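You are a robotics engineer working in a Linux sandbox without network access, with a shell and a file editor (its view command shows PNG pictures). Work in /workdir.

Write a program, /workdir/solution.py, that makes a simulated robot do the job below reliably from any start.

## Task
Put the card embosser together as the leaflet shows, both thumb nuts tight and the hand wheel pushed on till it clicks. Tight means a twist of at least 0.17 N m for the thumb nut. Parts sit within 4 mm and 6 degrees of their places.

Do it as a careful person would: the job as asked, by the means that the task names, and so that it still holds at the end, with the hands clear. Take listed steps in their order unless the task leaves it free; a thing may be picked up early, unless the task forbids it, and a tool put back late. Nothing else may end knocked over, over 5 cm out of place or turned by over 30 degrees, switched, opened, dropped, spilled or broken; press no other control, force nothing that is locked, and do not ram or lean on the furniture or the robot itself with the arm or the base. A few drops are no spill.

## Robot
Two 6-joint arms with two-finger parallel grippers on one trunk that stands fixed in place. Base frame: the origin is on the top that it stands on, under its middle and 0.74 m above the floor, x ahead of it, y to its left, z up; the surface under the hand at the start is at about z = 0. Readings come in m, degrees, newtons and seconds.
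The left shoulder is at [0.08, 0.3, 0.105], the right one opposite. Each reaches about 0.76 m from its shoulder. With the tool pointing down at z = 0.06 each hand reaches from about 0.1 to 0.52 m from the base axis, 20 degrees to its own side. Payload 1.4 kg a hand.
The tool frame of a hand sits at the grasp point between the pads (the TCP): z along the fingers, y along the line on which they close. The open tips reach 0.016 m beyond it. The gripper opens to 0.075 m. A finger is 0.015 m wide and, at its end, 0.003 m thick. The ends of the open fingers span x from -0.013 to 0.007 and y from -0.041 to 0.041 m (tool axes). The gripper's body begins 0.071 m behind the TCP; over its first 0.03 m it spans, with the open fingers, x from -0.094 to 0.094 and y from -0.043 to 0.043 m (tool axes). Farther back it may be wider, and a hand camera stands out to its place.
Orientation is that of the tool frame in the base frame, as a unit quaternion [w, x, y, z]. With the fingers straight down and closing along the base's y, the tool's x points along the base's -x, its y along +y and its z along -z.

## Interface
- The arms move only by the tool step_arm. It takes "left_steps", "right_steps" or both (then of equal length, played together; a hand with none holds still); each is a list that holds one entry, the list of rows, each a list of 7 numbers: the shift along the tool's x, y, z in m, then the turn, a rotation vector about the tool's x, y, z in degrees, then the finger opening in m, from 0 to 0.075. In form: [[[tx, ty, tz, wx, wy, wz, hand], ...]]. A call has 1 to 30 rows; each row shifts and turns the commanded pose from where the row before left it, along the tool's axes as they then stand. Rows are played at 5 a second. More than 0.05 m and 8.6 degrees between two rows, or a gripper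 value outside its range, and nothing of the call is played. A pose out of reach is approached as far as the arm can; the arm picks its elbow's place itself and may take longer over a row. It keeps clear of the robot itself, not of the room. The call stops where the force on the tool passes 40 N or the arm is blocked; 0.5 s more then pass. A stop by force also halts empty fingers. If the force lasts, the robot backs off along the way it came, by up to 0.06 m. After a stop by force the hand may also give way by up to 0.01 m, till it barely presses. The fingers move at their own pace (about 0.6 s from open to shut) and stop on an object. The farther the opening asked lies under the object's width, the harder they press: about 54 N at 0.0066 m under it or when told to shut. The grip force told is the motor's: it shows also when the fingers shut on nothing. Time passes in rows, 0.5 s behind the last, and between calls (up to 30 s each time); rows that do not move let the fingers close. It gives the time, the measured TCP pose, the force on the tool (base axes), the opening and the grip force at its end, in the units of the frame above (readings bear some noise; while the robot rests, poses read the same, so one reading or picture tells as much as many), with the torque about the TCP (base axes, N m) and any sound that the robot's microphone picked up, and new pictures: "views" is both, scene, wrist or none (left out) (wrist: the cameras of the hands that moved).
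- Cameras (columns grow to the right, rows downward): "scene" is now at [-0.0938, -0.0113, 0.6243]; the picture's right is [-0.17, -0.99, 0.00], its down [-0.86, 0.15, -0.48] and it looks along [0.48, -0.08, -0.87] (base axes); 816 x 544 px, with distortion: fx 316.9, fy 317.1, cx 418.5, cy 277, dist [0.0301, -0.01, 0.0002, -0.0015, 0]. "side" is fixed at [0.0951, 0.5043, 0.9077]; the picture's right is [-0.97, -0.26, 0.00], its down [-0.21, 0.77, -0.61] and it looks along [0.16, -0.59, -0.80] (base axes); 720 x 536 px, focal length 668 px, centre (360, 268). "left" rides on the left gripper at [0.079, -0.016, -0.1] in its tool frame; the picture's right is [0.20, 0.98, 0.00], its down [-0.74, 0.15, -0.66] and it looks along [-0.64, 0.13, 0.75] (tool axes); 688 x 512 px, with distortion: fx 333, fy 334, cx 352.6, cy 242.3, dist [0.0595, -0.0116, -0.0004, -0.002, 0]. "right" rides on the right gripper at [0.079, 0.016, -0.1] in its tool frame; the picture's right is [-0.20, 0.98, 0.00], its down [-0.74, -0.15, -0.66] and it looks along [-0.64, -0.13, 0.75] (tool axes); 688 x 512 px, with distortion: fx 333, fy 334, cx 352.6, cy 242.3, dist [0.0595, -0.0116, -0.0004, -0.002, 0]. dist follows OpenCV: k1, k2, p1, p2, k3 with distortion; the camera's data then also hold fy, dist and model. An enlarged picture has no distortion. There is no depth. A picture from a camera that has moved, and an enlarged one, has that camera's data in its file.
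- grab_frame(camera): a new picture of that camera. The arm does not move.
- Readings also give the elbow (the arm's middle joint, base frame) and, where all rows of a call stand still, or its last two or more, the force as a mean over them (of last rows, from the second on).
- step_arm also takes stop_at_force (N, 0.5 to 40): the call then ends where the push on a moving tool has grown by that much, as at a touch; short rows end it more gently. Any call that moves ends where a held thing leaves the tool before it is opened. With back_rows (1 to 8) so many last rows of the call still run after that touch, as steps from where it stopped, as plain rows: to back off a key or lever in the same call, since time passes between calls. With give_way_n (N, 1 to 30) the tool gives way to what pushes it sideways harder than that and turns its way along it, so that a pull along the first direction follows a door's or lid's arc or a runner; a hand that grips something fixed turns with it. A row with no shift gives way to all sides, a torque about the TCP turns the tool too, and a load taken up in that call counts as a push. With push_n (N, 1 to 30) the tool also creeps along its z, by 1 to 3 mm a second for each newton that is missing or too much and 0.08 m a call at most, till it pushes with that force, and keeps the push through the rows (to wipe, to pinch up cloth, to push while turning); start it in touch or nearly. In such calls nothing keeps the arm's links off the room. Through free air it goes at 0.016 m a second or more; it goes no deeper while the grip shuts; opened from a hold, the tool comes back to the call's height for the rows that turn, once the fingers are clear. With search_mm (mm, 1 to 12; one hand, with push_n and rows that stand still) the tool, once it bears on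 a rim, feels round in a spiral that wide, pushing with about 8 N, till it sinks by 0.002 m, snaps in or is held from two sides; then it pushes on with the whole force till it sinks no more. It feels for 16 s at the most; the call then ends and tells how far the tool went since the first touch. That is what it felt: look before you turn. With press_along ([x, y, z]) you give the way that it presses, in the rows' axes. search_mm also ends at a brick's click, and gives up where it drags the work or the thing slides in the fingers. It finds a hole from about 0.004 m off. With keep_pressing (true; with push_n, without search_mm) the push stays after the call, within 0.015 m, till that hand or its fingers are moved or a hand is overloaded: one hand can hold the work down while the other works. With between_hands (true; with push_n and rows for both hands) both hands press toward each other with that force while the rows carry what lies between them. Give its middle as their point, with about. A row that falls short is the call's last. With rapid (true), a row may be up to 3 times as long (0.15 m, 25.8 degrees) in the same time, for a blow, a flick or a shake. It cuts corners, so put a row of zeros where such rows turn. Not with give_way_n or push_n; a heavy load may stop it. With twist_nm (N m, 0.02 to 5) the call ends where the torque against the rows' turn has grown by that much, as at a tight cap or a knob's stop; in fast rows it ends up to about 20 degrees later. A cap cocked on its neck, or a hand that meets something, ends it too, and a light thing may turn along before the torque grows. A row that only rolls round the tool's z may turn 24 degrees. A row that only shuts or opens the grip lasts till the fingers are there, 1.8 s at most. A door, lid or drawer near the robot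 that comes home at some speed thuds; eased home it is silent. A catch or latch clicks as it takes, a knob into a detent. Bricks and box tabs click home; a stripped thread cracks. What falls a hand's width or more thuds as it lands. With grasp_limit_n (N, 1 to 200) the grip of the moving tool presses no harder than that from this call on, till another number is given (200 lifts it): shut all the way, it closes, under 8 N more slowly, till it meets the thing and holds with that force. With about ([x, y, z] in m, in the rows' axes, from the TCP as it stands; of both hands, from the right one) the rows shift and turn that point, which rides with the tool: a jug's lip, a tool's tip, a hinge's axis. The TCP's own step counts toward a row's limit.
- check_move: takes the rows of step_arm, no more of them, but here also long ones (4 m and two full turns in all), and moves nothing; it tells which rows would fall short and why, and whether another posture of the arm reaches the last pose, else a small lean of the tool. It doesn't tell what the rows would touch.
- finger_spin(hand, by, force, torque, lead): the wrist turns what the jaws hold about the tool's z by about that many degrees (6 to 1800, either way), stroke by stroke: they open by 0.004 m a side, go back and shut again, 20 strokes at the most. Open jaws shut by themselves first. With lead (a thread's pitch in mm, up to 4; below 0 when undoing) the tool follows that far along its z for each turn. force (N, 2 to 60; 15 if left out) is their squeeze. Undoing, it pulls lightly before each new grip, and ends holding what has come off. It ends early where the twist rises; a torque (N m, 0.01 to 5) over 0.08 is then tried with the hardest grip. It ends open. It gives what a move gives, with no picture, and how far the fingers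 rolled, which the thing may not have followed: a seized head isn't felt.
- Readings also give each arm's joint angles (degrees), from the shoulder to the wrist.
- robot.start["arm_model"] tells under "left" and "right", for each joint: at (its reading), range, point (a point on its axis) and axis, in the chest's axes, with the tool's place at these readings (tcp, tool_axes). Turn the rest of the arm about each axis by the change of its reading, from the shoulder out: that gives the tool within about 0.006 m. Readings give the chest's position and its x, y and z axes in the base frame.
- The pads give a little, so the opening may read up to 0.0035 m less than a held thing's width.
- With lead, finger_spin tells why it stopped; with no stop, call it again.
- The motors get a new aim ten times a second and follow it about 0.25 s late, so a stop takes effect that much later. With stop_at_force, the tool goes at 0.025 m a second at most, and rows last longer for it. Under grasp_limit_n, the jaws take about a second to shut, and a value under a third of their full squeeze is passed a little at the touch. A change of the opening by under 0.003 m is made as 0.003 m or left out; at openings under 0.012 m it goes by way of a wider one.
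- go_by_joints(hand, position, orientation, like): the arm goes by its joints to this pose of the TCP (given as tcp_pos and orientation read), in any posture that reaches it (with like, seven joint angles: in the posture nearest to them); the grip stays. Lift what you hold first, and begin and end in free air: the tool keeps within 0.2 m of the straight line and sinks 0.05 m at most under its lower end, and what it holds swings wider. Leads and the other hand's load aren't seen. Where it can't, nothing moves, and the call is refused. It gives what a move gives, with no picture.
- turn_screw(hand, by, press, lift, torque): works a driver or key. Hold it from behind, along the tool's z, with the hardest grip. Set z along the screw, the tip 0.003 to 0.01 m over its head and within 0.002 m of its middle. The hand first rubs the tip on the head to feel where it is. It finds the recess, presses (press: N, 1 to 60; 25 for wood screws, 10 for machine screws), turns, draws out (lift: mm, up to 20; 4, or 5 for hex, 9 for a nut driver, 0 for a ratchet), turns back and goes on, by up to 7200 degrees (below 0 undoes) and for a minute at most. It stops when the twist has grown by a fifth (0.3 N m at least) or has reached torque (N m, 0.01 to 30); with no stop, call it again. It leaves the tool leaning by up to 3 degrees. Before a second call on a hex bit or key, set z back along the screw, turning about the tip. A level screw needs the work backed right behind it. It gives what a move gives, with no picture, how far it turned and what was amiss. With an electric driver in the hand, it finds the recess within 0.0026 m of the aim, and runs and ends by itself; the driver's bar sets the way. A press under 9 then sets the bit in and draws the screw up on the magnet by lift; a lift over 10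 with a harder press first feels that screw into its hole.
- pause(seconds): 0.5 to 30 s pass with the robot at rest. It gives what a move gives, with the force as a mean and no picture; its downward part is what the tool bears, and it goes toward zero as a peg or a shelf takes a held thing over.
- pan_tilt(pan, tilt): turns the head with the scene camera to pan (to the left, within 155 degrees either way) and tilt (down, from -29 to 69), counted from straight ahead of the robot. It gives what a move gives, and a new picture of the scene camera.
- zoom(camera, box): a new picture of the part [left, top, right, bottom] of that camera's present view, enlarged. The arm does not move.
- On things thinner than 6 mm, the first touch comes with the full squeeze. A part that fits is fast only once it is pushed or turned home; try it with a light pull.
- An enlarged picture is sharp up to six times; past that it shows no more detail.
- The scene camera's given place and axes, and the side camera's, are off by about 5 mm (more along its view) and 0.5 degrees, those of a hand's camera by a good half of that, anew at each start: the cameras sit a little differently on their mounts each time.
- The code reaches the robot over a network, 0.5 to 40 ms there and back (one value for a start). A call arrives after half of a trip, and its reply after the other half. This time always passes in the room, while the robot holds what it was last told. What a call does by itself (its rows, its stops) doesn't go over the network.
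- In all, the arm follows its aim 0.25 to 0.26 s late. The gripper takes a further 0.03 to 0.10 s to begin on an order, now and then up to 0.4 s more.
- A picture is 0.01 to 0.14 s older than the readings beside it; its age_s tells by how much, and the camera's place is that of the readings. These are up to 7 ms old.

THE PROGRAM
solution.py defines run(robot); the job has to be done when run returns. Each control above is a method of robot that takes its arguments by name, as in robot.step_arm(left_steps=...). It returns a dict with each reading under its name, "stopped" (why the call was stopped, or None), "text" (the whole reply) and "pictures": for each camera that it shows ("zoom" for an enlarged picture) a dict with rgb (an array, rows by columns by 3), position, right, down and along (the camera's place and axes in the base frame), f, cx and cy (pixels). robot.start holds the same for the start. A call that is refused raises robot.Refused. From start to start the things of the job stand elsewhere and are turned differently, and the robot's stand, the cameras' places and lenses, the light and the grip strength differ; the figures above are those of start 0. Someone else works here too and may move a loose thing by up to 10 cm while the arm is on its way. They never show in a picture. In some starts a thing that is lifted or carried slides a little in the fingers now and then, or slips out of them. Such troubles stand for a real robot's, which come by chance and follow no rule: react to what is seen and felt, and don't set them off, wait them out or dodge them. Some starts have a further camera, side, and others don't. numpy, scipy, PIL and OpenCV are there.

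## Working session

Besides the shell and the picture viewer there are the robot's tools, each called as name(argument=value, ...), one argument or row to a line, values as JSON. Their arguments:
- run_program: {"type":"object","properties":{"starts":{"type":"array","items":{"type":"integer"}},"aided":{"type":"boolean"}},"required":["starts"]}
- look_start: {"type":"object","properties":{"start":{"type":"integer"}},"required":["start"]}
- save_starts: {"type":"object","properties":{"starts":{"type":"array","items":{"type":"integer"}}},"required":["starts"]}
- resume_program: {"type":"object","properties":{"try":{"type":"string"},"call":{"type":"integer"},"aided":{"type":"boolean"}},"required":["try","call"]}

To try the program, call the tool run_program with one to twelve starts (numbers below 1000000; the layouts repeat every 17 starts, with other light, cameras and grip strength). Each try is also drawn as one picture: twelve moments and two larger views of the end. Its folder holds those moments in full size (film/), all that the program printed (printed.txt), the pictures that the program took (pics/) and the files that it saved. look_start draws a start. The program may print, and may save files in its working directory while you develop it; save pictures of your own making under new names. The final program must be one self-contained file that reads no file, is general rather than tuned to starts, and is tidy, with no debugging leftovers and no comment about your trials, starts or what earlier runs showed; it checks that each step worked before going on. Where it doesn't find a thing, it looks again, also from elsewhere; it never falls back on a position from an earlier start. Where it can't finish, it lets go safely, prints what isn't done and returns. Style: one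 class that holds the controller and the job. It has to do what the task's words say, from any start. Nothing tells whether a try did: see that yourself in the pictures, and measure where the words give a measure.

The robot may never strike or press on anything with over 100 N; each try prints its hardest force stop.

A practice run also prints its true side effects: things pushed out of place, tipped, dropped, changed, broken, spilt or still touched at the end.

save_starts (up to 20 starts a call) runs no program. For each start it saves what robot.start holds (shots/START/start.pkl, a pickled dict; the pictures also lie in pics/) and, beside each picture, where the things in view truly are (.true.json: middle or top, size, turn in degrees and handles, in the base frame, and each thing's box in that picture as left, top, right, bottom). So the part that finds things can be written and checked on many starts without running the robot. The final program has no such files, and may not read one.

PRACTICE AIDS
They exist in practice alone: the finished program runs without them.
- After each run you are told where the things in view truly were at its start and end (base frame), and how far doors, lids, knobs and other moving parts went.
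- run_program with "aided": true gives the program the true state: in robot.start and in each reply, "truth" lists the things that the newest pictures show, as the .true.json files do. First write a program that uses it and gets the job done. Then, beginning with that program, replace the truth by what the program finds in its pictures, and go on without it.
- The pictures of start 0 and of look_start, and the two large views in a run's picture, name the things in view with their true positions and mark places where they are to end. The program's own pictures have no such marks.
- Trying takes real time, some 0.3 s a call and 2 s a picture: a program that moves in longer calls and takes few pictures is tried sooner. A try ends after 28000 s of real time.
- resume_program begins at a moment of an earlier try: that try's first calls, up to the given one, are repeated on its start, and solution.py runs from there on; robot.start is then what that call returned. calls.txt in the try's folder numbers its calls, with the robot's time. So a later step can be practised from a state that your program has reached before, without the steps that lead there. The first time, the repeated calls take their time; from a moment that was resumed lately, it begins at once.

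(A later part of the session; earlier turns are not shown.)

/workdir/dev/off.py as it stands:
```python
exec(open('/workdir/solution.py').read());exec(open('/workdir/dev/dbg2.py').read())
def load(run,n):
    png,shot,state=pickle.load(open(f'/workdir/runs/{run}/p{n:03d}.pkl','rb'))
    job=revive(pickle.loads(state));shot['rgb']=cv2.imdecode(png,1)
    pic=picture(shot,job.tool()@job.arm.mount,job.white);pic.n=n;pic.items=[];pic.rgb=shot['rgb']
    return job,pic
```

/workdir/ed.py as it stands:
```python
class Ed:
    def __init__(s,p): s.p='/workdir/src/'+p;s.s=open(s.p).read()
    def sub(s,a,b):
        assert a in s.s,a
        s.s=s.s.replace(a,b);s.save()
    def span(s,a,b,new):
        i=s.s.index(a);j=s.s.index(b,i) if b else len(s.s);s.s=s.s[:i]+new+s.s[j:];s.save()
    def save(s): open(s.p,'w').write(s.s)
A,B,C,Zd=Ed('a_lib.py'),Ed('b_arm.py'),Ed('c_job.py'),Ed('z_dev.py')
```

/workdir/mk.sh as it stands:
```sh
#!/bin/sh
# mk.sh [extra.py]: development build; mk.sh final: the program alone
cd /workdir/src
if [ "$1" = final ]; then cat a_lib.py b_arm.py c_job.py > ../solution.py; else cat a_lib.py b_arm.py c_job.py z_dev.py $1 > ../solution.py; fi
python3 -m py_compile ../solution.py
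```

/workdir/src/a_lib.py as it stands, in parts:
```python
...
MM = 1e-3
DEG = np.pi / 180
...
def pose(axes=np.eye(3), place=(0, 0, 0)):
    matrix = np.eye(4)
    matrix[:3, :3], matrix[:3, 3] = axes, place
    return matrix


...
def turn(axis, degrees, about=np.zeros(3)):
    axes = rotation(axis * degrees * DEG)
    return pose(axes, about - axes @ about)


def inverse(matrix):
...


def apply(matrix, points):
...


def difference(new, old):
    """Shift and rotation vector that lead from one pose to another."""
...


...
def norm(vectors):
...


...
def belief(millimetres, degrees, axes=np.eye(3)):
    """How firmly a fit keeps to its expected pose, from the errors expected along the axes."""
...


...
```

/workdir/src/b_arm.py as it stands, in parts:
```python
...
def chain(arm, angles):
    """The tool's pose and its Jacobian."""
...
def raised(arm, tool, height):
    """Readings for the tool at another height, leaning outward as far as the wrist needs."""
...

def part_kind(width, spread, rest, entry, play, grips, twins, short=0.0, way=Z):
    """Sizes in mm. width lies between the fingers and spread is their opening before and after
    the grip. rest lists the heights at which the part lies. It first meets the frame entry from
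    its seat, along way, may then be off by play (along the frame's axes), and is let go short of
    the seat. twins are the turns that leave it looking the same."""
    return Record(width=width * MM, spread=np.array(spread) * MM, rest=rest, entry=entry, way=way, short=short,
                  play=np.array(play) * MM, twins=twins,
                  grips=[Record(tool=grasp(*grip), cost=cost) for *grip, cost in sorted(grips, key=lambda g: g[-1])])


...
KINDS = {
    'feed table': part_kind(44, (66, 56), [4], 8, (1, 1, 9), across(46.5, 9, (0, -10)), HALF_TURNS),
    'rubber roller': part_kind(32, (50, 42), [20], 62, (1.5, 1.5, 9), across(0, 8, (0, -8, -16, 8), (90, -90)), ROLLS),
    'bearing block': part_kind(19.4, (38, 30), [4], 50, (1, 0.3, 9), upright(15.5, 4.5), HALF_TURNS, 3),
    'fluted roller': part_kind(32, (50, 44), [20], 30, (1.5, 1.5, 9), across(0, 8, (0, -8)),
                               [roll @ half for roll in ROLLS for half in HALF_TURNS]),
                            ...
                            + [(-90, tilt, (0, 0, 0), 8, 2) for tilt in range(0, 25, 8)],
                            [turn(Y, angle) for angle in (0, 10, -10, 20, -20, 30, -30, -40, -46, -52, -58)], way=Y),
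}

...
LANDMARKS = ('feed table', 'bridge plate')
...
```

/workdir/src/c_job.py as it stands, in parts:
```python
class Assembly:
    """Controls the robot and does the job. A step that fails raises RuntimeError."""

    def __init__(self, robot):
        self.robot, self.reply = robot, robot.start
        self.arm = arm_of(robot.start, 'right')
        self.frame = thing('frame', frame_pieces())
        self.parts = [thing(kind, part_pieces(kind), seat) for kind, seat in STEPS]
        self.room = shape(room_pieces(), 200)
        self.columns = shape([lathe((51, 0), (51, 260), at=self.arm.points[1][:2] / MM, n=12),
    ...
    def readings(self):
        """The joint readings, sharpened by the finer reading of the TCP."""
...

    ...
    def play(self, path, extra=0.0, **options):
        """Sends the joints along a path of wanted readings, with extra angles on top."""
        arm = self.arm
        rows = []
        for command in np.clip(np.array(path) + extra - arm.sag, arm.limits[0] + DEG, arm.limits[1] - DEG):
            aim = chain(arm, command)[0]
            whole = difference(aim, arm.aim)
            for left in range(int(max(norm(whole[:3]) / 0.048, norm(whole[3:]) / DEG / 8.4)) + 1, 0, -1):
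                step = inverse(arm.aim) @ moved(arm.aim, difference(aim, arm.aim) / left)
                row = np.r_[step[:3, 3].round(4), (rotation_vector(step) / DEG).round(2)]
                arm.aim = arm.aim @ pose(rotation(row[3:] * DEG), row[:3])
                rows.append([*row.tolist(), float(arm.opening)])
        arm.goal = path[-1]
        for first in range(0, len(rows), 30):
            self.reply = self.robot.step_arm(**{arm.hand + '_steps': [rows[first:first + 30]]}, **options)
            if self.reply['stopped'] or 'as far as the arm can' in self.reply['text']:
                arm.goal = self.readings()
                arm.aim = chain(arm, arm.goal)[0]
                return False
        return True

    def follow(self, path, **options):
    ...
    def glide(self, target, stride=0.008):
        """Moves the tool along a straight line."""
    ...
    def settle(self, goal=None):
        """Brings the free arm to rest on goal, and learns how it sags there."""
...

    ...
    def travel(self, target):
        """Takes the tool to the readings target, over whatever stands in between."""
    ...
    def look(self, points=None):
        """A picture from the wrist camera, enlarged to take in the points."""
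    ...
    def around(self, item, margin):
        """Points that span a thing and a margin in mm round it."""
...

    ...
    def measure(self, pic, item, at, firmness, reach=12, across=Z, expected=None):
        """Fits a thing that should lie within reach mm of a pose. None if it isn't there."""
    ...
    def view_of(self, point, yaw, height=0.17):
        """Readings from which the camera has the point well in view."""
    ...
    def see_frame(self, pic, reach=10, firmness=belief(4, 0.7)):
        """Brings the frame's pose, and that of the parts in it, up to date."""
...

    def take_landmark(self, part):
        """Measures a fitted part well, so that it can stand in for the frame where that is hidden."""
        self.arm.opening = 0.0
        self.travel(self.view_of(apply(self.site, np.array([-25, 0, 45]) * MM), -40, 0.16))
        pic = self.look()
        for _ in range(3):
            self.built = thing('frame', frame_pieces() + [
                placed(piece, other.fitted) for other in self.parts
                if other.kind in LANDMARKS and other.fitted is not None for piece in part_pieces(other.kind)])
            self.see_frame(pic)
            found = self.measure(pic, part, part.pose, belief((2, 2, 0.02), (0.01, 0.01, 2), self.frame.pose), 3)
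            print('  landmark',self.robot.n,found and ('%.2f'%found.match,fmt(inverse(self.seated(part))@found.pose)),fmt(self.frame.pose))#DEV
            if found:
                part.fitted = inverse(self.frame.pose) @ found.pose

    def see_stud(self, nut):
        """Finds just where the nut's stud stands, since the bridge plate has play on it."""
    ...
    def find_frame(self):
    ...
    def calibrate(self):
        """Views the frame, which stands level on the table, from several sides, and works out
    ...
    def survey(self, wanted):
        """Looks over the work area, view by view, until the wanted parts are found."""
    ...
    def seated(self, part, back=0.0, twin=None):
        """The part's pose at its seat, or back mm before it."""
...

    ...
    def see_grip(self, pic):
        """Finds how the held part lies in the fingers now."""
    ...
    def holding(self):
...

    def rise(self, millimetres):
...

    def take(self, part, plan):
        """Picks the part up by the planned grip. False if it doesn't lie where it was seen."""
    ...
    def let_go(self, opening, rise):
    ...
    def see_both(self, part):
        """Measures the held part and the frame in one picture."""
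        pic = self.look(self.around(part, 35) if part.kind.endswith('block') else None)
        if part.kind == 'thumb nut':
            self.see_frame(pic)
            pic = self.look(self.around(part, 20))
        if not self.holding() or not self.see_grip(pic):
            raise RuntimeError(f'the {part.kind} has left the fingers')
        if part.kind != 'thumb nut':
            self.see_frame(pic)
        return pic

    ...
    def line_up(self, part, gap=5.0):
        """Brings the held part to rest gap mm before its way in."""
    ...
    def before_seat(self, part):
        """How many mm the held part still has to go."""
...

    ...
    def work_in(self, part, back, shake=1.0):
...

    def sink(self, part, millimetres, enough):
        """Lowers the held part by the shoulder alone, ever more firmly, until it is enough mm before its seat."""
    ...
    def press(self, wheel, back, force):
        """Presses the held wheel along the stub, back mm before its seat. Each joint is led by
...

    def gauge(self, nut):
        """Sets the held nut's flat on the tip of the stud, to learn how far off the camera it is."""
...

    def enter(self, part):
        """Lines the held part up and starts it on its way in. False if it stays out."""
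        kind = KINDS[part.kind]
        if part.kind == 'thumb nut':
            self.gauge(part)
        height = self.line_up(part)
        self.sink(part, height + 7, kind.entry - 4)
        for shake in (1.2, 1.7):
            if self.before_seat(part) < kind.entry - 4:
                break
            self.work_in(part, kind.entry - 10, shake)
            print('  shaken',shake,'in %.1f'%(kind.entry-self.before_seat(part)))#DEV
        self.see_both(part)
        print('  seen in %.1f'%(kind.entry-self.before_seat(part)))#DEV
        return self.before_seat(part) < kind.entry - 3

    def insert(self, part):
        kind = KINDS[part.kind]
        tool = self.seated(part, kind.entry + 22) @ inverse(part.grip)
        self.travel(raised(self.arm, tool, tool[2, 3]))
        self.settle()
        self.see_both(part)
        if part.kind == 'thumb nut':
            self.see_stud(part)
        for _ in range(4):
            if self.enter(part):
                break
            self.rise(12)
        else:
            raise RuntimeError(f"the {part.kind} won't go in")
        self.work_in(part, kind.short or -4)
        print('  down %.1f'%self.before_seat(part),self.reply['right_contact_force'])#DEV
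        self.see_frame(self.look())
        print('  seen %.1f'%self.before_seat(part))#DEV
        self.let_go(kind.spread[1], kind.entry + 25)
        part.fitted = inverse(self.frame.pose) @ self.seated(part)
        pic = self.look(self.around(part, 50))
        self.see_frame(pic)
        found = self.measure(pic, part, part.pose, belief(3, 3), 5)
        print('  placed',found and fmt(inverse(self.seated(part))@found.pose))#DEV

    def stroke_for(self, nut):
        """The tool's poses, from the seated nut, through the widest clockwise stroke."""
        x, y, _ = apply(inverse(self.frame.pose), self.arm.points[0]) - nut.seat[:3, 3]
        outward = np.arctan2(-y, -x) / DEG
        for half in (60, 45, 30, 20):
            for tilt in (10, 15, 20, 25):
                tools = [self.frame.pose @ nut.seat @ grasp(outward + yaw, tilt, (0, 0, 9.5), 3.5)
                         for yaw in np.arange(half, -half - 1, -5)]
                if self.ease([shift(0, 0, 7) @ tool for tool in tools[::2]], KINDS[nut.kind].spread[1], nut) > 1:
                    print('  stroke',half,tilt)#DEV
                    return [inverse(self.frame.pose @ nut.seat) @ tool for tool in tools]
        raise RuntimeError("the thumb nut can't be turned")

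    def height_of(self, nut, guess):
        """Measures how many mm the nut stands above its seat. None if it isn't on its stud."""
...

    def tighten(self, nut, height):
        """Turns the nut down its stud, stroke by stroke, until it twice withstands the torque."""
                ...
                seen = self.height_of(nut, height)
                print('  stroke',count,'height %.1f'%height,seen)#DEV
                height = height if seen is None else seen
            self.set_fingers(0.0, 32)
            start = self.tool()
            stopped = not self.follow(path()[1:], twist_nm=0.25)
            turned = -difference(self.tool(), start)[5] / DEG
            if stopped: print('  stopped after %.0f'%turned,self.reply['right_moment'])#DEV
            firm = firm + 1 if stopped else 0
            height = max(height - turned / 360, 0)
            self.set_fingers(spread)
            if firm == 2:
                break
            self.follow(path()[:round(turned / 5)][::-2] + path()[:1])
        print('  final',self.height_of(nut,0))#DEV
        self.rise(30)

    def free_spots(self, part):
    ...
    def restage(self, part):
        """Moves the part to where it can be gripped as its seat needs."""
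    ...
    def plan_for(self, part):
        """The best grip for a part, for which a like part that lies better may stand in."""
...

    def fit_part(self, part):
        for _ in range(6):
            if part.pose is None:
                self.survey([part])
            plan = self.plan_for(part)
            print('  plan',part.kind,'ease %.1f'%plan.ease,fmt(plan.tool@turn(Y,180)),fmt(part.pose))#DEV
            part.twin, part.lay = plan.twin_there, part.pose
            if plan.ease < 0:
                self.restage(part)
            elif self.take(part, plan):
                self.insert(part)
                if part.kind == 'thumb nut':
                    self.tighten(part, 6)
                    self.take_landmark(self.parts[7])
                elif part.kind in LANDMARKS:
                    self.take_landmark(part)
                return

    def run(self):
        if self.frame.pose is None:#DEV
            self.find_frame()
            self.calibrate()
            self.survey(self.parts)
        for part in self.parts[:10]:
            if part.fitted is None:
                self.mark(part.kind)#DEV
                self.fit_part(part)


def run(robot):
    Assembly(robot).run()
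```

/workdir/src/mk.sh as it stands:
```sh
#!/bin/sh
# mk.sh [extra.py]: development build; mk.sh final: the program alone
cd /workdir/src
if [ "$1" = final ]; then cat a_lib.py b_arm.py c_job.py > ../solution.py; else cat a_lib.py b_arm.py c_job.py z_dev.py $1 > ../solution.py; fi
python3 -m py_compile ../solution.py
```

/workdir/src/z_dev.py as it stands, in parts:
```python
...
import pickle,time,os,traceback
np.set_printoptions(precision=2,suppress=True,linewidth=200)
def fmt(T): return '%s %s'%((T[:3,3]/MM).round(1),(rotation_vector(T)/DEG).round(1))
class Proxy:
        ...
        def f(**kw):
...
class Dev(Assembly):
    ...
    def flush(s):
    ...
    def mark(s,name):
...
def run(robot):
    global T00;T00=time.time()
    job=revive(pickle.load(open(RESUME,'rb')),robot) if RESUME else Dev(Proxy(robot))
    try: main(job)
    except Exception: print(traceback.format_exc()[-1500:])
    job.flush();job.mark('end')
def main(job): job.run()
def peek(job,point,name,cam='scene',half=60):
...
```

View /workdir/v/a.jpg

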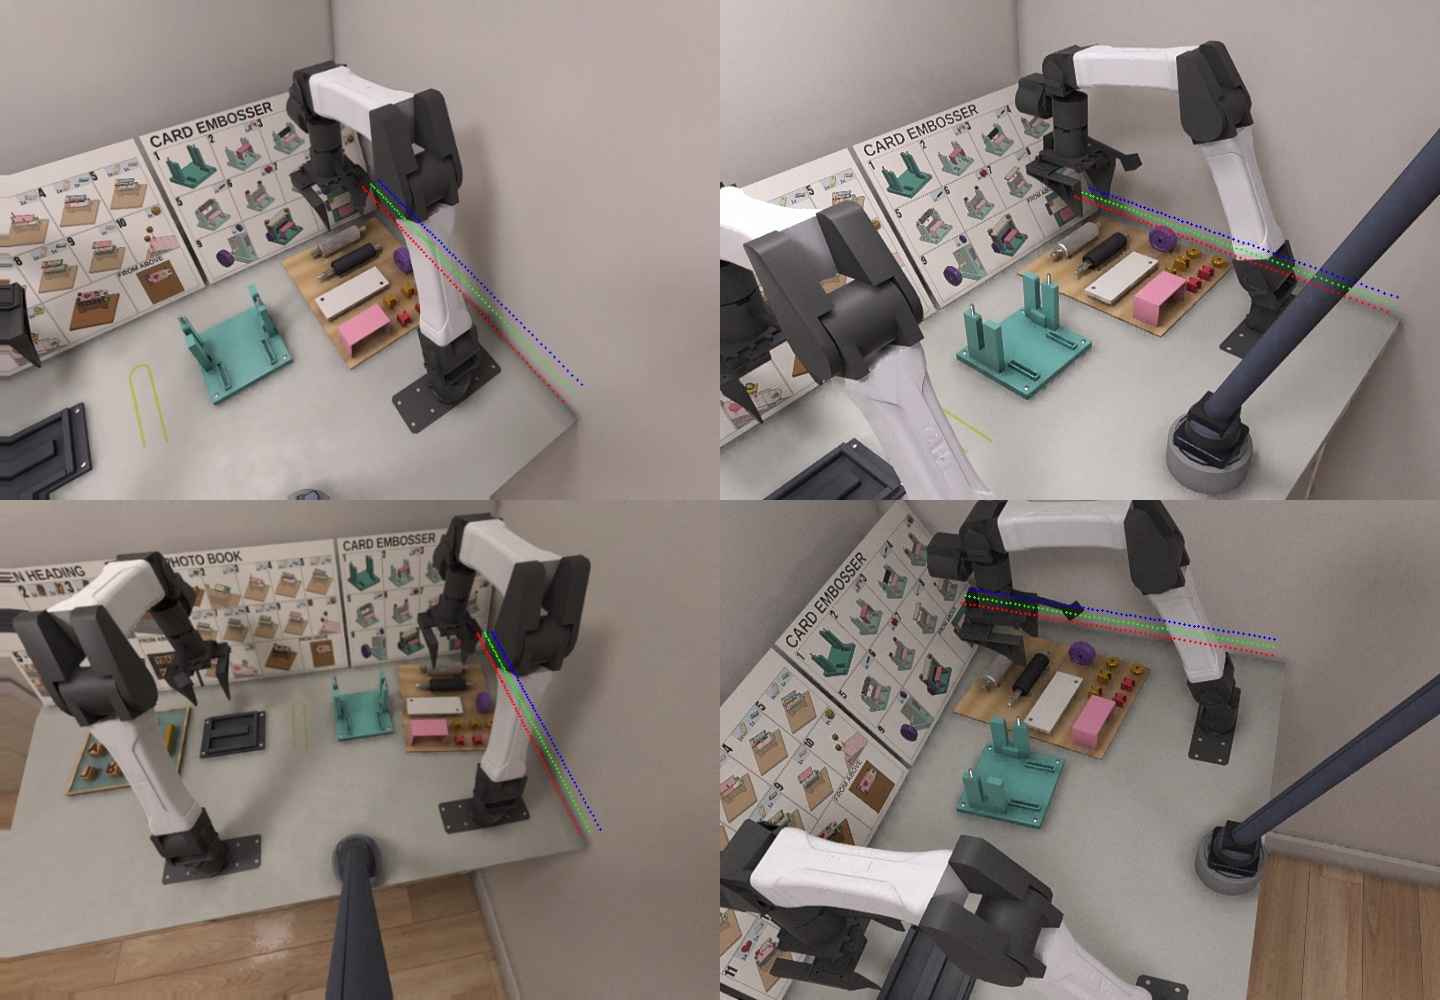

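```bash
cd /workdir && cat > /tmp/e7.py <<'E'
from ed import *
C.sub('''    """Controls the robot and does the job. A step that fails raises RuntimeError."""''',
'''    """Controls the robot and does the job. LookupError tells that the held part is gone from
    the fingers, RuntimeError that a step can't be done."""''')
C.sub("""            if self.reply['stopped'] or 'as far as the arm can' in self.reply['text']:
                arm.goal = self.readings()
                arm.aim = chain(arm, arm.goal)[0]
                return False
        return True
""","""            cut_short = self.reply['stopped'] or 'as far as the arm can' in self.reply['text']
            lost = self.held and not self.holding()
            if cut_short or lost:
                arm.goal = self.readings()
            if cut_short:
                arm.aim = chain(arm, arm.goal)[0]
            if lost:
                raise LookupError(f'the {self.held.kind} has left the fingers')
            if cut_short:
                return False
        return True
""")
C.sub("""        if not self.holding() or not self.see_grip(pic):
            raise RuntimeError(f'the {part.kind} has left the fingers')
""","""        if not self.see_grip(pic):
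            raise RuntimeError(f"the {part.kind} isn't to be seen in the fingers")
""")
C.span("    def enter(","    def stroke_for(",'''    def enter(self, part):
        """Lines the held part up and starts it on its way in. False if it stays out."""
        kind = KINDS[part.kind]
        if part.kind == 'thumb nut':
            self.gauge(part)
        if part.kind == 'hand wheel':
            self.line_up(part, 3)
            self.press(part, kind.entry - 2, 1.2)
        else:
            self.sink(part, self.line_up(part, 5) + 7, kind.entry - 4)
            for shake in (1.2, 1.7):
                if self.before_seat(part) > kind.entry - 4:
                    self.work_in(part, kind.entry - 10, shake)
                    print('  shaken',shake,'in %.1f'%(kind.entry-self.before_seat(part)))#DEV
        self.see_both(part)
        print('  seen in %.1f'%(kind.entry-self.before_seat(part)))#DEV
        return self.before_seat(part) < kind.entry - 3.3

    def push_home(self, wheel):
        """Pushes the wheel on, ever harder, until it clicks."""
        for force in (3, 3, 12, 18, 22, 26, 30, 34):
            self.press(wheel, max(self.before_seat(wheel) - 2, 1), force)
            clicked = any(sound in self.reply['text'] for sound in ('snap', 'click'))
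            print('  push',force,'%.1f'%self.before_seat(wheel),self.reply['right_contact_force'])#DEV
            if clicked:
                break
            self.see_frame(self.look())
        self.press(wheel, self.before_seat(wheel), 0)
        return clicked

    def insert(self, part):
        """Takes the held part to its seat and lets go of it there."""
        kind = KINDS[part.kind]
        tool = self.seated(part, kind.entry + kind.hover) @ inverse(part.grip)
        self.travel(raised(self.arm, tool, tool[2, 3]))
        self.settle()
        self.see_both(part)
        if part.kind == 'thumb nut':
            self.see_stud(part)
        for _ in range(5):
            if self.enter(part):
                break
            self.glide(self.seated(part, kind.entry + 8) @ inverse(part.grip))
        else:
            raise RuntimeError(f"the {part.kind} won't go in")
        if part.kind == 'hand wheel':
            if not self.push_home(part):
                raise RuntimeError("the hand wheel doesn't click")
            self.let_go(kind.spread[1], 70)
            return
        self.work_in(part, kind.short or -4)
        print('  down %.1f'%self.before_seat(part),self.reply['right_contact_force'])#DEV
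        self.let_go(kind.spread[1], kind.entry + 25)

    def sits(self, part):
        """Whether the part is seen at its seat."""
        part.pose = self.seated(part, 6 if part.kind == 'thumb nut' else 0)
        for attempt in range(2):
            if attempt:
                self.view_frame()
            pic = self.look(self.around(part, 50))
            self.see_frame(pic)
            part.pose = self.seated(part, 6 if part.kind == 'thumb nut' else 0)
            found = self.measure(pic, part, part.pose, belief(3, 3), 5)
            print('  placed',self.robot.n,found and ('%.2f %.2f'%(found.match,found.share),fmt(inverse(self.seated(part))@found.pose)))#DEV
            if found:
                off = difference(found.pose, part.pose)
                if norm(off[:3]) < 0.003 and norm(off[3:]) < 4 * DEG:
                    return True
        part.pose = found and found.pose
        return False

''')
C.sub('''        self.arm.opening = 0.0
        self.travel(self.view_of(apply(self.site, np.array([-25, 0, 45]) * MM), -40, 0.16))
        pic = self.look()
''','''        self.view_frame()
        pic = self.look()
''')
C.sub("    def take_landmark(",'''    def view_frame(self):
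        self.arm.opening = 0.0
        self.travel(self.view_of(apply(self.site, np.array([-25, 0, 45]) * MM), -40, 0.16))

    def take_landmark(''')
C.sub("""            firm = firm + 1 if stopped else 0
""","""            firm = (firm + 1 if turned < 25 else 1) if stopped else 0
""")
C.sub("""        print('  final',self.height_of(nut,0))#DEV
        self.rise(30)
""","""        seen = self.height_of(nut, 0)
        print('  final',seen)#DEV
        self.rise(30)
        if firm < 2:
            raise RuntimeError("the thumb nut doesn't get tight")
""")
C.span("    def fit_part(",None,'''    def fit_part(self, part):
        """One go at fitting a part, from wherever it lies."""
        if part.pose is None:
            self.survey([part])
        if part.pose is None:
            raise RuntimeError(f"the {part.kind} isn't to be found")
        plan = self.plan_for(part)
        print('  plan',part.kind,'ease %.1f'%plan.ease,fmt(plan.tool@turn(Y,180)),fmt(part.pose))#DEV
        part.twin, part.lay = plan.twin_there, part.pose
        if plan.ease < 0:
            self.restage(part)
        elif self.take(part, plan):
            self.insert(part)
            if self.sits(part):
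                if part.kind == 'thumb nut':
                    self.tighten(part, 6)
                part.fitted, part.pose = inverse(self.frame.pose) @ self.seated(part), self.seated(part)
                if part.kind in LANDMARKS + ('thumb nut',):
                    self.take_landmark(part if part.kind in LANDMARKS else self.parts[7])

    def assemble(self):
        if self.frame.pose is None:#DEV
            self.find_frame()
            self.calibrate()
            self.survey(self.parts)
        for part in self.parts:
            for _ in range(8):
                if part.fitted is not None:
                    break
                self.mark(part.kind)#DEV
                try:
                    self.fit_part(part)
                except LookupError as trouble:
                    if type(trouble) is not LookupError: raise#DEV
                    print(trouble)
                    self.mark('lost')#DEV
                    self.let_go(self.arm.opening, 40)
                    part.pose = None
            else:
                raise RuntimeError(f"the {part.kind} can't be fitted")

    def run(self):
        self.assemble()
        self.view_frame()


def run(robot):
    Assembly(robot).run()
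''')
B.sub("def part_kind(width, spread, rest, entry, play, grips, twins, short=0.0, way=Z):","def part_kind(width, spread, rest, entry, play, grips, twins, short=0.0, way=Z, hover=22):")
B.sub("entry=entry, way=way, short=short,\n","entry=entry, way=way, short=short, hover=hover,\n")
B.sub("-52, -58)], way=Y),","-52, -58)],\n                            way=Y, hover=14),")
Zd.sub("np.set_printoptions(","""import builtins
LOG=[]
def print(*a):
    LOG.append(' '.join(map(str,a)))
    if LIVE:
        with open('log.txt','a') as f: f.write(LOG[-1]+'\\n')
LIVE=False
np.set_printoptions(""")
Zd.sub("    global T00;T00=time.time()","    global T00,LIVE;T00=time.time();LIVE=True")
Zd.sub("""    except Exception: print(traceback.format_exc()[-1500:])
    job.flush();job.mark('end')
""","""    except Exception as e: print(traceback.format_exc()[-1500:]);builtins.print('EXC',repr(e))
    job.flush();job.mark('end');builtins.print(LOG[-1],'unfitted',[p.kind for p in job.parts if p.fitted is None][:2])
""")
E
python3 /tmp/e7.py && sed -i "1s/\$/;from builtins import print/" dev/off.py && sed -i "1s/\$/;from builtins import print/" dev/t22.py && ./mk.sh
```

```text
(no output)
```

run_program(
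  starts=[1,2,3,14],
)

```text
start 1: the program ran to its end; ended at 1693 s after 619 calls; force stops 0; side effects: emboss wheel is still touched; picture: runs/038_start1/film.png
truly, at the start (base frame, m): rubber roller middle [0.406, -0.261, 0.022], turned -179.0 degrees; fluted roller middle [0.469, -0.27, 0.022], turned -179.0 degrees; bearing block middle [0.281, -0.28, 0.016], turned -89.0 degrees; pressure block middle [0.234, -0.281, 0.015], turned -89.0 degrees; bearing block middle [0.281, -0.325, 0.016], turned -89.0 degrees; pressure block middle [0.234, -0.326, 0.015], turned -89.0 degrees; bridge plate middle [0.338, -0.227, 0.018], turned -89.0 degrees; feed table middle [0.247, -0.199, 0.03], turned -89.0 degrees; thumb nut middle [0.284, -0.371, 0.013], turned -89.0 degrees; thumb nut middle [0.234, -0.372, 0.013], turned -89.0 degrees; hand wheel middle [0.34, -0.355, 0.032], turned 1.0 degrees; parts board middle [0.356, -0.267, 0.007], turned -89.0 degrees; tie ribbon middle [0.364, 0.105, 0.001]; leaflet middle [0.634, -0.27, 0.133], turned -90.0 degrees; leaflet middle [0.634, 0.16, 0.133], turned -90.0 degrees; leaflet middle [0.634, 0.59, 0.133], turned -90.0 degrees
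truly, at the end (base frame, m): rubber roller middle [0.38, -0.056, 0.046], turned 180.0 degrees; fluted roller middle [0.38, -0.064, 0.078], turned -180.0 degrees; bearing block middle [0.38, -0.125, 0.062], turned -90.0 degrees; pressure block middle [0.38, -0.005, 0.093], turned -90.0 degrees; bearing block middle [0.38, -0.005, 0.062], turned -90.0 degrees; pressure block middle [0.38, -0.125, 0.093], turned -90.0 degrees; bridge plate middle [0.38, -0.064, 0.106], turned -90.0 degrees; feed table middle [0.326, -0.065, 0.038], turned -90.0 degrees; thumb nut middle [0.397, -0.005, 0.117], turned -53.0 degrees; thumb nut middle [0.363, -0.125, 0.117], turned -127.0 degrees; hand wheel middle [0.378, 0.035, 0.041], turned -179.0 degrees; tie ribbon middle [0.364, 0.105, 0.001]; leaflet middle [0.634, 0.16, 0.133], turned -90.0 degrees; parts board middle [0.361, -0.267, 0.007], turned -88.0 degrees; leaflet middle [0.634, 0.59, 0.133], turned -90.0 degrees; leaflet middle [0.634, -0.27, 0.133], turned -90.0 degrees
EXC RuntimeError("the hand wheel isn't to be seen in the fingers")
== call 619 t 1693 real 856 end unfitted ['hand wheel']

start 2: the program ran to its end; ended at 38 s after 17 calls; force stops 0; side effects: none; picture: runs/038_start2/film.png
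truly, at the start (base frame, m): rubber roller middle [0.351, -0.272, 0.022], turned -173.0 degrees; fluted roller middle [0.415, -0.273, 0.022], turned -173.0 degrees; bearing block middle [0.229, -0.305, 0.016], turned -83.0 degrees; pressure block middle [0.182, -0.311, 0.015], turned -83.0 degrees; bearing block middle [0.235, -0.349, 0.016], turned -83.0 degrees; pressure block middle [0.188, -0.355, 0.015], turned -83.0 degrees; bridge plate middle [0.28, -0.246, 0.018], turned -83.0 degrees; feed table middle [0.187, -0.228, 0.03], turned -83.0 degrees; thumb nut middle [0.243, -0.395, 0.013], turned -83.0 degrees; thumb nut middle [0.193, -0.401, 0.013], turned -83.0 degrees; hand wheel middle [0.296, -0.373, 0.032], turned 7.0 degrees; parts board middle [0.303, -0.283, 0.007], turned -83.0 degrees; leaflet middle [0.584, -0.22, 0.133], turned -90.0 degrees; tie ribbon middle [0.314, 0.155, 0.001]; leaflet middle [0.584, 0.21, 0.133], turned -90.0 degrees; leaflet middle [0.584, 0.64, 0.133], turned -90.0 degrees
truly, at the end (base frame, m): rubber roller middle [0.351, -0.272, 0.022], turned -173.0 degrees; fluted roller middle [0.415, -0.273, 0.022], turned -173.0 degrees; bearing block middle [0.229, -0.305, 0.016], turned -83.0 degrees; pressure block middle [0.182, -0.311, 0.015], turned -83.0 degrees; bearing block middle [0.235, -0.349, 0.016], turned -83.0 degrees; pressure block middle [0.188, -0.355, 0.015], turned -83.0 degrees; bridge plate middle [0.28, -0.246, 0.018], turned -83.0 degrees; feed table middle [0.187, -0.228, 0.03], turned -83.0 degrees; thumb nut middle [0.243, -0.395, 0.013], turned -83.0 degrees; thumb nut middle [0.193, -0.401, 0.013], turned -83.0 degrees; hand wheel middle [0.296, -0.373, 0.032], turned 7.0 degrees; parts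 board middle [0.303, -0.283, 0.007], turned -83.0 degrees; tie ribbon middle [0.314, 0.155, 0.001]; leaflet middle [0.584, 0.21, 0.133], turned -90.0 degrees; leaflet middle [0.584, -0.22, 0.133], turned -90.0 degrees; leaflet middle [0.584, 0.64, 0.133], turned -90.0 degrees
EXC RuntimeError('there is no clear way')
== call 17 t 38 real 45 end unfitted ['feed table', 'rubber roller']

start 3: the program ran to its end; ended at 1367 s after 542 calls; force stops 0; side effects: emboss nut is still touched; picture: runs/038_start3/film.png
truly, at the start (base frame, m): rubber roller middle [0.395, -0.267, 0.022], turned -170.0 degrees; fluted roller middle [0.459, -0.266, 0.022], turned -170.0 degrees; bearing block middle [0.275, -0.305, 0.016], turned -80.0 degrees; pressure block middle [0.228, -0.313, 0.015], turned -80.0 degrees; bearing block middle [0.282, -0.349, 0.016], turned -80.0 degrees; pressure block middle [0.236, -0.357, 0.015], turned -80.0 degrees; bridge plate middle [0.323, -0.244, 0.018], turned -80.0 degrees; feed table middle [0.229, -0.229, 0.03], turned -80.0 degrees; thumb nut middle [0.292, -0.394, 0.013], turned -80.0 degrees; thumb nut middle [0.243, -0.403, 0.013], turned -80.0 degrees; hand wheel middle [0.345, -0.37, 0.032], turned 10.0 degrees; parts board middle [0.348, -0.28, 0.007], turned -80.0 degrees; tie ribbon middle [0.364, 0.105, 0.001]; leaflet middle [0.634, -0.27, 0.133], turned -90.0 degrees; leaflet middle [0.634, 0.16, 0.133], turned -90.0 degrees; leaflet middle [0.634, 0.59, 0.133], turned -90.0 degrees
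truly, at the end (base frame, m): rubber roller middle [0.38, -0.056, 0.046], turned -180.0 degrees; fluted roller middle [0.38, -0.064, 0.078], turned -180.0 degrees; bearing block middle [0.38, -0.125, 0.062], turned -90.0 degrees; pressure block middle [0.38, -0.005, 0.093], turned -90.0 degrees; bearing block middle [0.38, -0.005, 0.062], turned -90.0 degrees; pressure block middle [0.38, -0.125, 0.093], turned -90.0 degrees; bridge plate middle [0.38, -0.065, 0.106], turned -90.0 degrees; feed table middle [0.326, -0.065, 0.038], turned -90.0 degrees; thumb nut middle [0.397, -0.005, 0.123], turned -56.0 degrees; thumb nut middle [0.363, -0.125, 0.117], turned -100.0 degrees; hand wheel middle [0.344, -0.37, 0.032], turned 10.0 degrees; tie ribbon middle [0.364, 0.105, 0.001]; leaflet middle [0.634, 0.16, 0.133], turned -90.0 degrees; parts board middle [0.347, -0.28, 0.007], turned -80.0 degrees; leaflet middle [0.634, -0.27, 0.133], turned -90.0 degrees; leaflet middle [0.634, 0.59, 0.133], turned -90.0 degrees
EXC RuntimeError("the thumb nut isn't to be seen in the fingers")
== call 542 t 1367 real 750 end unfitted ['thumb nut', 'hand wheel']

start 14: the program ran to its end; ended at 1607 s after 586 calls; force stops 0; side effects: none; picture: runs/038_start14/film.png
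truly, at the start (base frame, m): rubber roller middle [0.37, -0.283, 0.022], turned -179.0 degrees; fluted roller middle [0.433, -0.291, 0.022], turned -179.0 degrees; bearing block middle [0.245, -0.303, 0.016], turned -89.0 degrees; pressure block middle [0.198, -0.304, 0.015], turned -89.0 degrees; bearing block middle [0.246, -0.348, 0.016], turned -89.0 degrees; pressure block middle [0.199, -0.349, 0.015], turned -89.0 degrees; bridge plate middle [0.302, -0.249, 0.018], turned -89.0 degrees; feed table middle [0.211, -0.222, 0.03], turned -89.0 degrees; thumb nut middle [0.249, -0.394, 0.013], turned -89.0 degrees; thumb nut middle [0.199, -0.395, 0.013], turned -89.0 degrees; hand wheel middle [0.305, -0.377, 0.032], turned 1.0 degrees; parts board middle [0.321, -0.289, 0.007], turned -89.0 degrees; leaflet middle [0.584, -0.22, 0.133], turned -90.0 degrees; tie ribbon middle [0.314, 0.155, 0.001]; leaflet middle [0.584, 0.21, 0.133], turned -90.0 degrees; leaflet middle [0.584, 0.64, 0.133], turned -90.0 degrees
truly, at the end (base frame, m): rubber roller middle [0.33, -0.005, 0.046], turned 180.0 degrees; fluted roller middle [0.33, -0.017, 0.078], turned -180.0 degrees; bearing block middle [0.33, 0.045, 0.062], turned -90.0 degrees; pressure block middle [0.33, 0.045, 0.093], turned -90.0 degrees; bearing block middle [0.33, -0.075, 0.062], turned -90.0 degrees; pressure block middle [0.33, -0.075, 0.093], turned -90.0 degrees; bridge plate middle [0.33, -0.016, 0.106], turned -90.0 degrees; feed table middle [0.276, -0.015, 0.038], turned -90.0 degrees; thumb nut middle [0.307, -0.294, 0.013], turned -101.0 degrees; thumb nut middle [0.313, -0.075, 0.117], turned 146.0 degrees; hand wheel middle [0.309, -0.396, 0.032], turned 5.0 degrees; parts board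 middle [0.324, -0.311, 0.007], turned -89.0 degrees; tie ribbon middle [0.314, 0.155, 0.001]; leaflet middle [0.584, 0.21, 0.133], turned -90.0 degrees; leaflet middle [0.584, -0.22, 0.133], turned -90.0 degrees; leaflet middle [0.584, 0.64, 0.133], turned -90.0 degrees
EXC RuntimeError("the thumb nut can't be fitted")
== call 586 t 1607 real 983 end unfitted ['thumb nut', 'hand wheel']
```

```bash
cd /workdir; cat > lg.sh <<'E'
#!/bin/sh
# lg.sh RUN: compact log
grep -v "grasp miss\|search\|landmark\|  sunk\|  stroke [0-9]* h\|gripped\|^ *File\|~~\|\^\^\|^ \[\|^\[\[" /workdir/runs/$1/log.txt | sed 's/ joints .*//; s/the commanded pose.*//; s/  */ /g' | cut -c1-${2:-150}
E
chmod +x lg.sh; ./lg.sh 038_start1
```

```text
offset [ 0. 0.28 -0.15 -0.13 -0.06 0.97] mount [ 1.4 -1.8 -0.1] [0. 0. 0.] frame [381.2 -63.2 -0.2] [0. 0. 0.4]
== call 17 t 38 real 43 feed table
 plan feed table ease 4.0 [-0. -1.2 53.1] [ 7.9 -7.9 89.8] [ 248. -199.8 2.5] [-0.9 -0.1 0.5]
 line up 34 height 3.7 off [ 0.18 -0.11 -0.02]
 seen in 3.1
 line up 40 height 4.0 off [ 1.03 -0.53 -1.18]
 line up 42 height 4.8 off [-0.26 -0.09 -0.24]
 seen in 5.8
 down 0.1 [0.3, 0.9, -0.2]
 placed 49 ('0.79 0.91', '[ 0.4 0.9 -0.6] [ 0.2 -0.2 0. ]')
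== call 51 t 112 real 85 rubber roller
 plan rubber roller ease 2.7 [-0. -2. 7.4] [ 11.8 -11.8 89.4] [ 407. -273.2 17.9] [-2.2 -0.1 -0.1]
 line up 68 height 1.4 off [-1.52 -1.18 -0.28]
 line up 70 height 5.1 off [-0.56 0.13 -0.09]
 seen in 5.5
 down 2.4 [0.9, -0.6, -0.4]
 placed 78 ('0.97 0.52', '[-0.3 -1.5 -0.2] [ 1.4 -0.2 0.2]')
== call 78 t 179 real 121 bearing block
 plan bearing block ease 3.6 [-1.9 0. 26.5] [ 0. -10. 0.] [ 280.5 -282.5 1.9] [-0.9 -0. -0.2]
 line up 93 height 3.4 off [-2.45 -0.22 -0.24]
 line up 95 height 4.4 off [ 0.54 0.45 -0.12]
 line up 97 height 5.4 off [ 0.66 -0.95 -0.17]
 line up 99 height 5.6 off [ 0.13 -0.15 -0.13]
 seen in 12.5
 down 2.7 [1.6, 1.2, -1.5]
 see 107 bearing block NONE
 placed 107 None
 placed 109 ('1.00 0.28', '[0.1 0.1 0.8] [ 0.1 0.4 -1.3]')
== call 109 t 250 real 162 bearing block
 plan bearing block ease 3.2 [-2.9 0. 26.3] [ 0. -15. 0.] [ 280.7 -328.3 2.1] [-0.8 0.3 -0.7]
 line up 126 height 2.9 off [-0.08 -0.29 -0.06]
 seen in 6.7
 down 2.8 [-0.8, -0.8, -2.1]
 placed 135 ('0.93 0.49', '[ 0.6 -0.2 0.4] [-0.6 0.4 0.5]')
== call 135 t 306 real 191 fluted roller
 plan fluted roller ease 3.8 [-0. -1.3 7.6] [ 7.9 -7.9 89.8] [ 469.9 -273.2 18.8] [ 0.4 -0.2 0.9]
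 line up 153 height 3.0 off [-1.51 0.02 -0.12]
 line up 155 height 3.5 off [-2.67 -0.89 -0.16]
 line up 157 height 5.2 off [ 0.56 1.3 -0.13]
 seen in 5.3
 down 1.2 [-0.3, 0.6, -1.6]
 placed 164 ('0.93 0.69', '[-0.5 -0.1 1.1] [-1.3 -0.8 -0.1]')
== call 164 t 380 real 224 pressure block
 plan pressure block ease -1.3 [-0. 0. 25.7] [ 0. -0. 0.] [ 233.3 -328.3 2.9] [-0.6 0.3 0.1]
 stage 2.6157799174717535 4.0 [-0. 0. 25.7] [ 0. -0. 0.] [ 248. -199.8 2.5] [0. 0. 0.4]
== call 181 t 416 real 241 pressure block
 plan pressure block ease 2.6 [-2. 0. 25.5] [ 0. -10. 0.] [ 248.2 -199.4 3.3] [ 0. -0.2 0.3]
 line up 198 height 5.0 off [-0.65 -0.38 -0.1 ]
 line up 200 height 4.8 off [-0.49 -0.3 -0.09]
 seen in 7.8
 down 1.9 [0.3, 0.6, 0.8]
 placed 207 ('0.91 0.82', '[ 0.9 0.2 -0.3] [-0.3 0.5 -0.2]')
== call 207 t 470 real 269 pressure block
 plan pressure block ease -12.3 [-2. 0. 25.5] [ 0. -10. 0.] [ 232.8 -283. 2.1] [-0.7 0.2 0.3]
 stage 1.7953520862890342 4.0 [-0. 0. 25.7] [ 0. -0. 0.] [ 248. -199.8 2.5] [0. 0. 0.4]
== call 224 t 505 real 284 pressure block
 plan pressure block ease 2.2 [-3. 0. 25.3] [ 0. -15. 0.] [ 247.7 -200.4 3.1] [-0.1 -0.2 0.3]
 line up 239 height 3.6 off [-0.29 -0.48 -0.08]
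 line up 241 height 3.1 off [-0.55 -1.25 -0.06]
 line up 243 height 6.3 off [ 0.91 0.26 -0.11]
 seen in 11.7
 down 4.1 [0.7, 0.4, 0.7]
 placed 250 ('0.96 0.85', '[ 0.3 0.4 -0.2] [-0.4 -0. -0.1]')
== call 250 t 560 real 314 bridge plate
 plan bridge plate ease 3.4 [-0. -2.5 13.4] [ 11.8 -11.8 89.4] [ 338.6 -228.2 12.7] [-0.9 -0. 0.4]
 line up 267 height 1.0 off [-2.4 -2.18 -0.42]
 line up 269 height 7.4 off [ 1.99 0.44 -1.02]
 line up 271 height 1.7 off [-1.43 -0.6 -0.55]
 line up 273 height 6.9 off [ 0.38 -0.22 -0.41]
 seen in 8.4
 down 1.5 [0.0, -0.1, -2.1]
 placed 280 ('0.90 0.65', '[ 0.6 -0.2 2.5] [-0. 0. -0.2]')
== call 282 t 636 real 355 thumb nut
 plan thumb nut ease 3.8 [-2. 0. 21.] [ 0. -10. 0.] [ 233.4 -371.8 6.3] [-1. -0. 0.2]
 stud 298 0.93 1.00 [-0.9 0.2 -0. ] [ 0. -0. -0.]
 gauge -0.6044367795064307 [ 1.5 6.3 10.9] [-0.5 1.7 0.1]
 line up 310 height 2.8 off [-0.61 1.65 -0.04]
 line up 313 height 4.9 off [-1.33 -0.61 -0.08]
 line up 316 height 6.5 off [ 0.91 0.51 -0.07]
 line up 319 height 5.2 off [-0.76 -0.47 -0.06]
 line up 322 height 5.2 off [ 0.46 0.21 -0.04]
 seen in 5.1
 down 6.5 [-0.5, 0.2, 0.9]
 placed 330 ('0.89 1.00', '[ 0.8 -0.5 5. ] [-0. 1.4 0.1]')
 stroke 60 10
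 ! 431 step_arm stopped in row 8 (right hand): the torque grew by the amount asked; 
 stopped after 35 [0.01, 0.01, -0.14]
 ! 436 step_arm stopped in row 3 (right hand): the torque grew by the amount asked; 
 stopped after 4 [0.0, 0.01, -0.19]
 final 0.46079041818117283
== call 441 t 1124 real 591 thumb nut
 plan thumb nut ease 2.0 [-3. 0. 20.8] [ 0. -15. 0.] [ 283.1 -372.9 4.6] [-0.7 -0.1 -0.2]
 stud 458 0.93 1.00 [-0.1 -0.1 -0. ] [ 0. -0. -0.]
 gauge -0.7349842303601388 [-5.3 2.3 10.8] [-0.5 0.7 45.4]
 line up 470 height -0.4 off [-3.14 1.77 0.04]
 line up 473 height 4.1 off [-1. -1.54 -0.06]
 line up 476 height 3.2 off [-0.33 -0.38 -0.03]
 seen in 4.8
 down 7.0 [-2.5, -2.8, -2.6]
 placed 484 ('0.87 1.00', '[-0.7 0.4 6.6] [ 0.8 1.9 -0.2]')
 stroke 60 20
 ! 590 step_arm stopped in row 18 (right hand): the torque grew by the amount asked; 
 stopped after 83 [0.01, 0.02, -0.2]
 ! 596 step_arm stopped in row 5 (right hand): the torque grew by the amount asked; 
 stopped after 12 [0.06, -0.02, -0.24]
 final 0.28423948271737165
== call 601 t 1639 real 827 hand wheel
 plan hand wheel ease 2.8 [0. 1.3 7.6] [-7.9 7.9 89.8] [ 338.9 -357.4 29.9] [-0.5 0. 1.8]
 see 619 hand wheel NONE
 see 619 hand wheel NONE
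 see 619 hand wheel NONE
 see 619 hand wheel NONE
 see 619 hand wheel NONE
Traceback (most recent call last):
RuntimeError: the hand wheel isn't to be seen in the fingers

== call 619 t 1693 real 856 end
```

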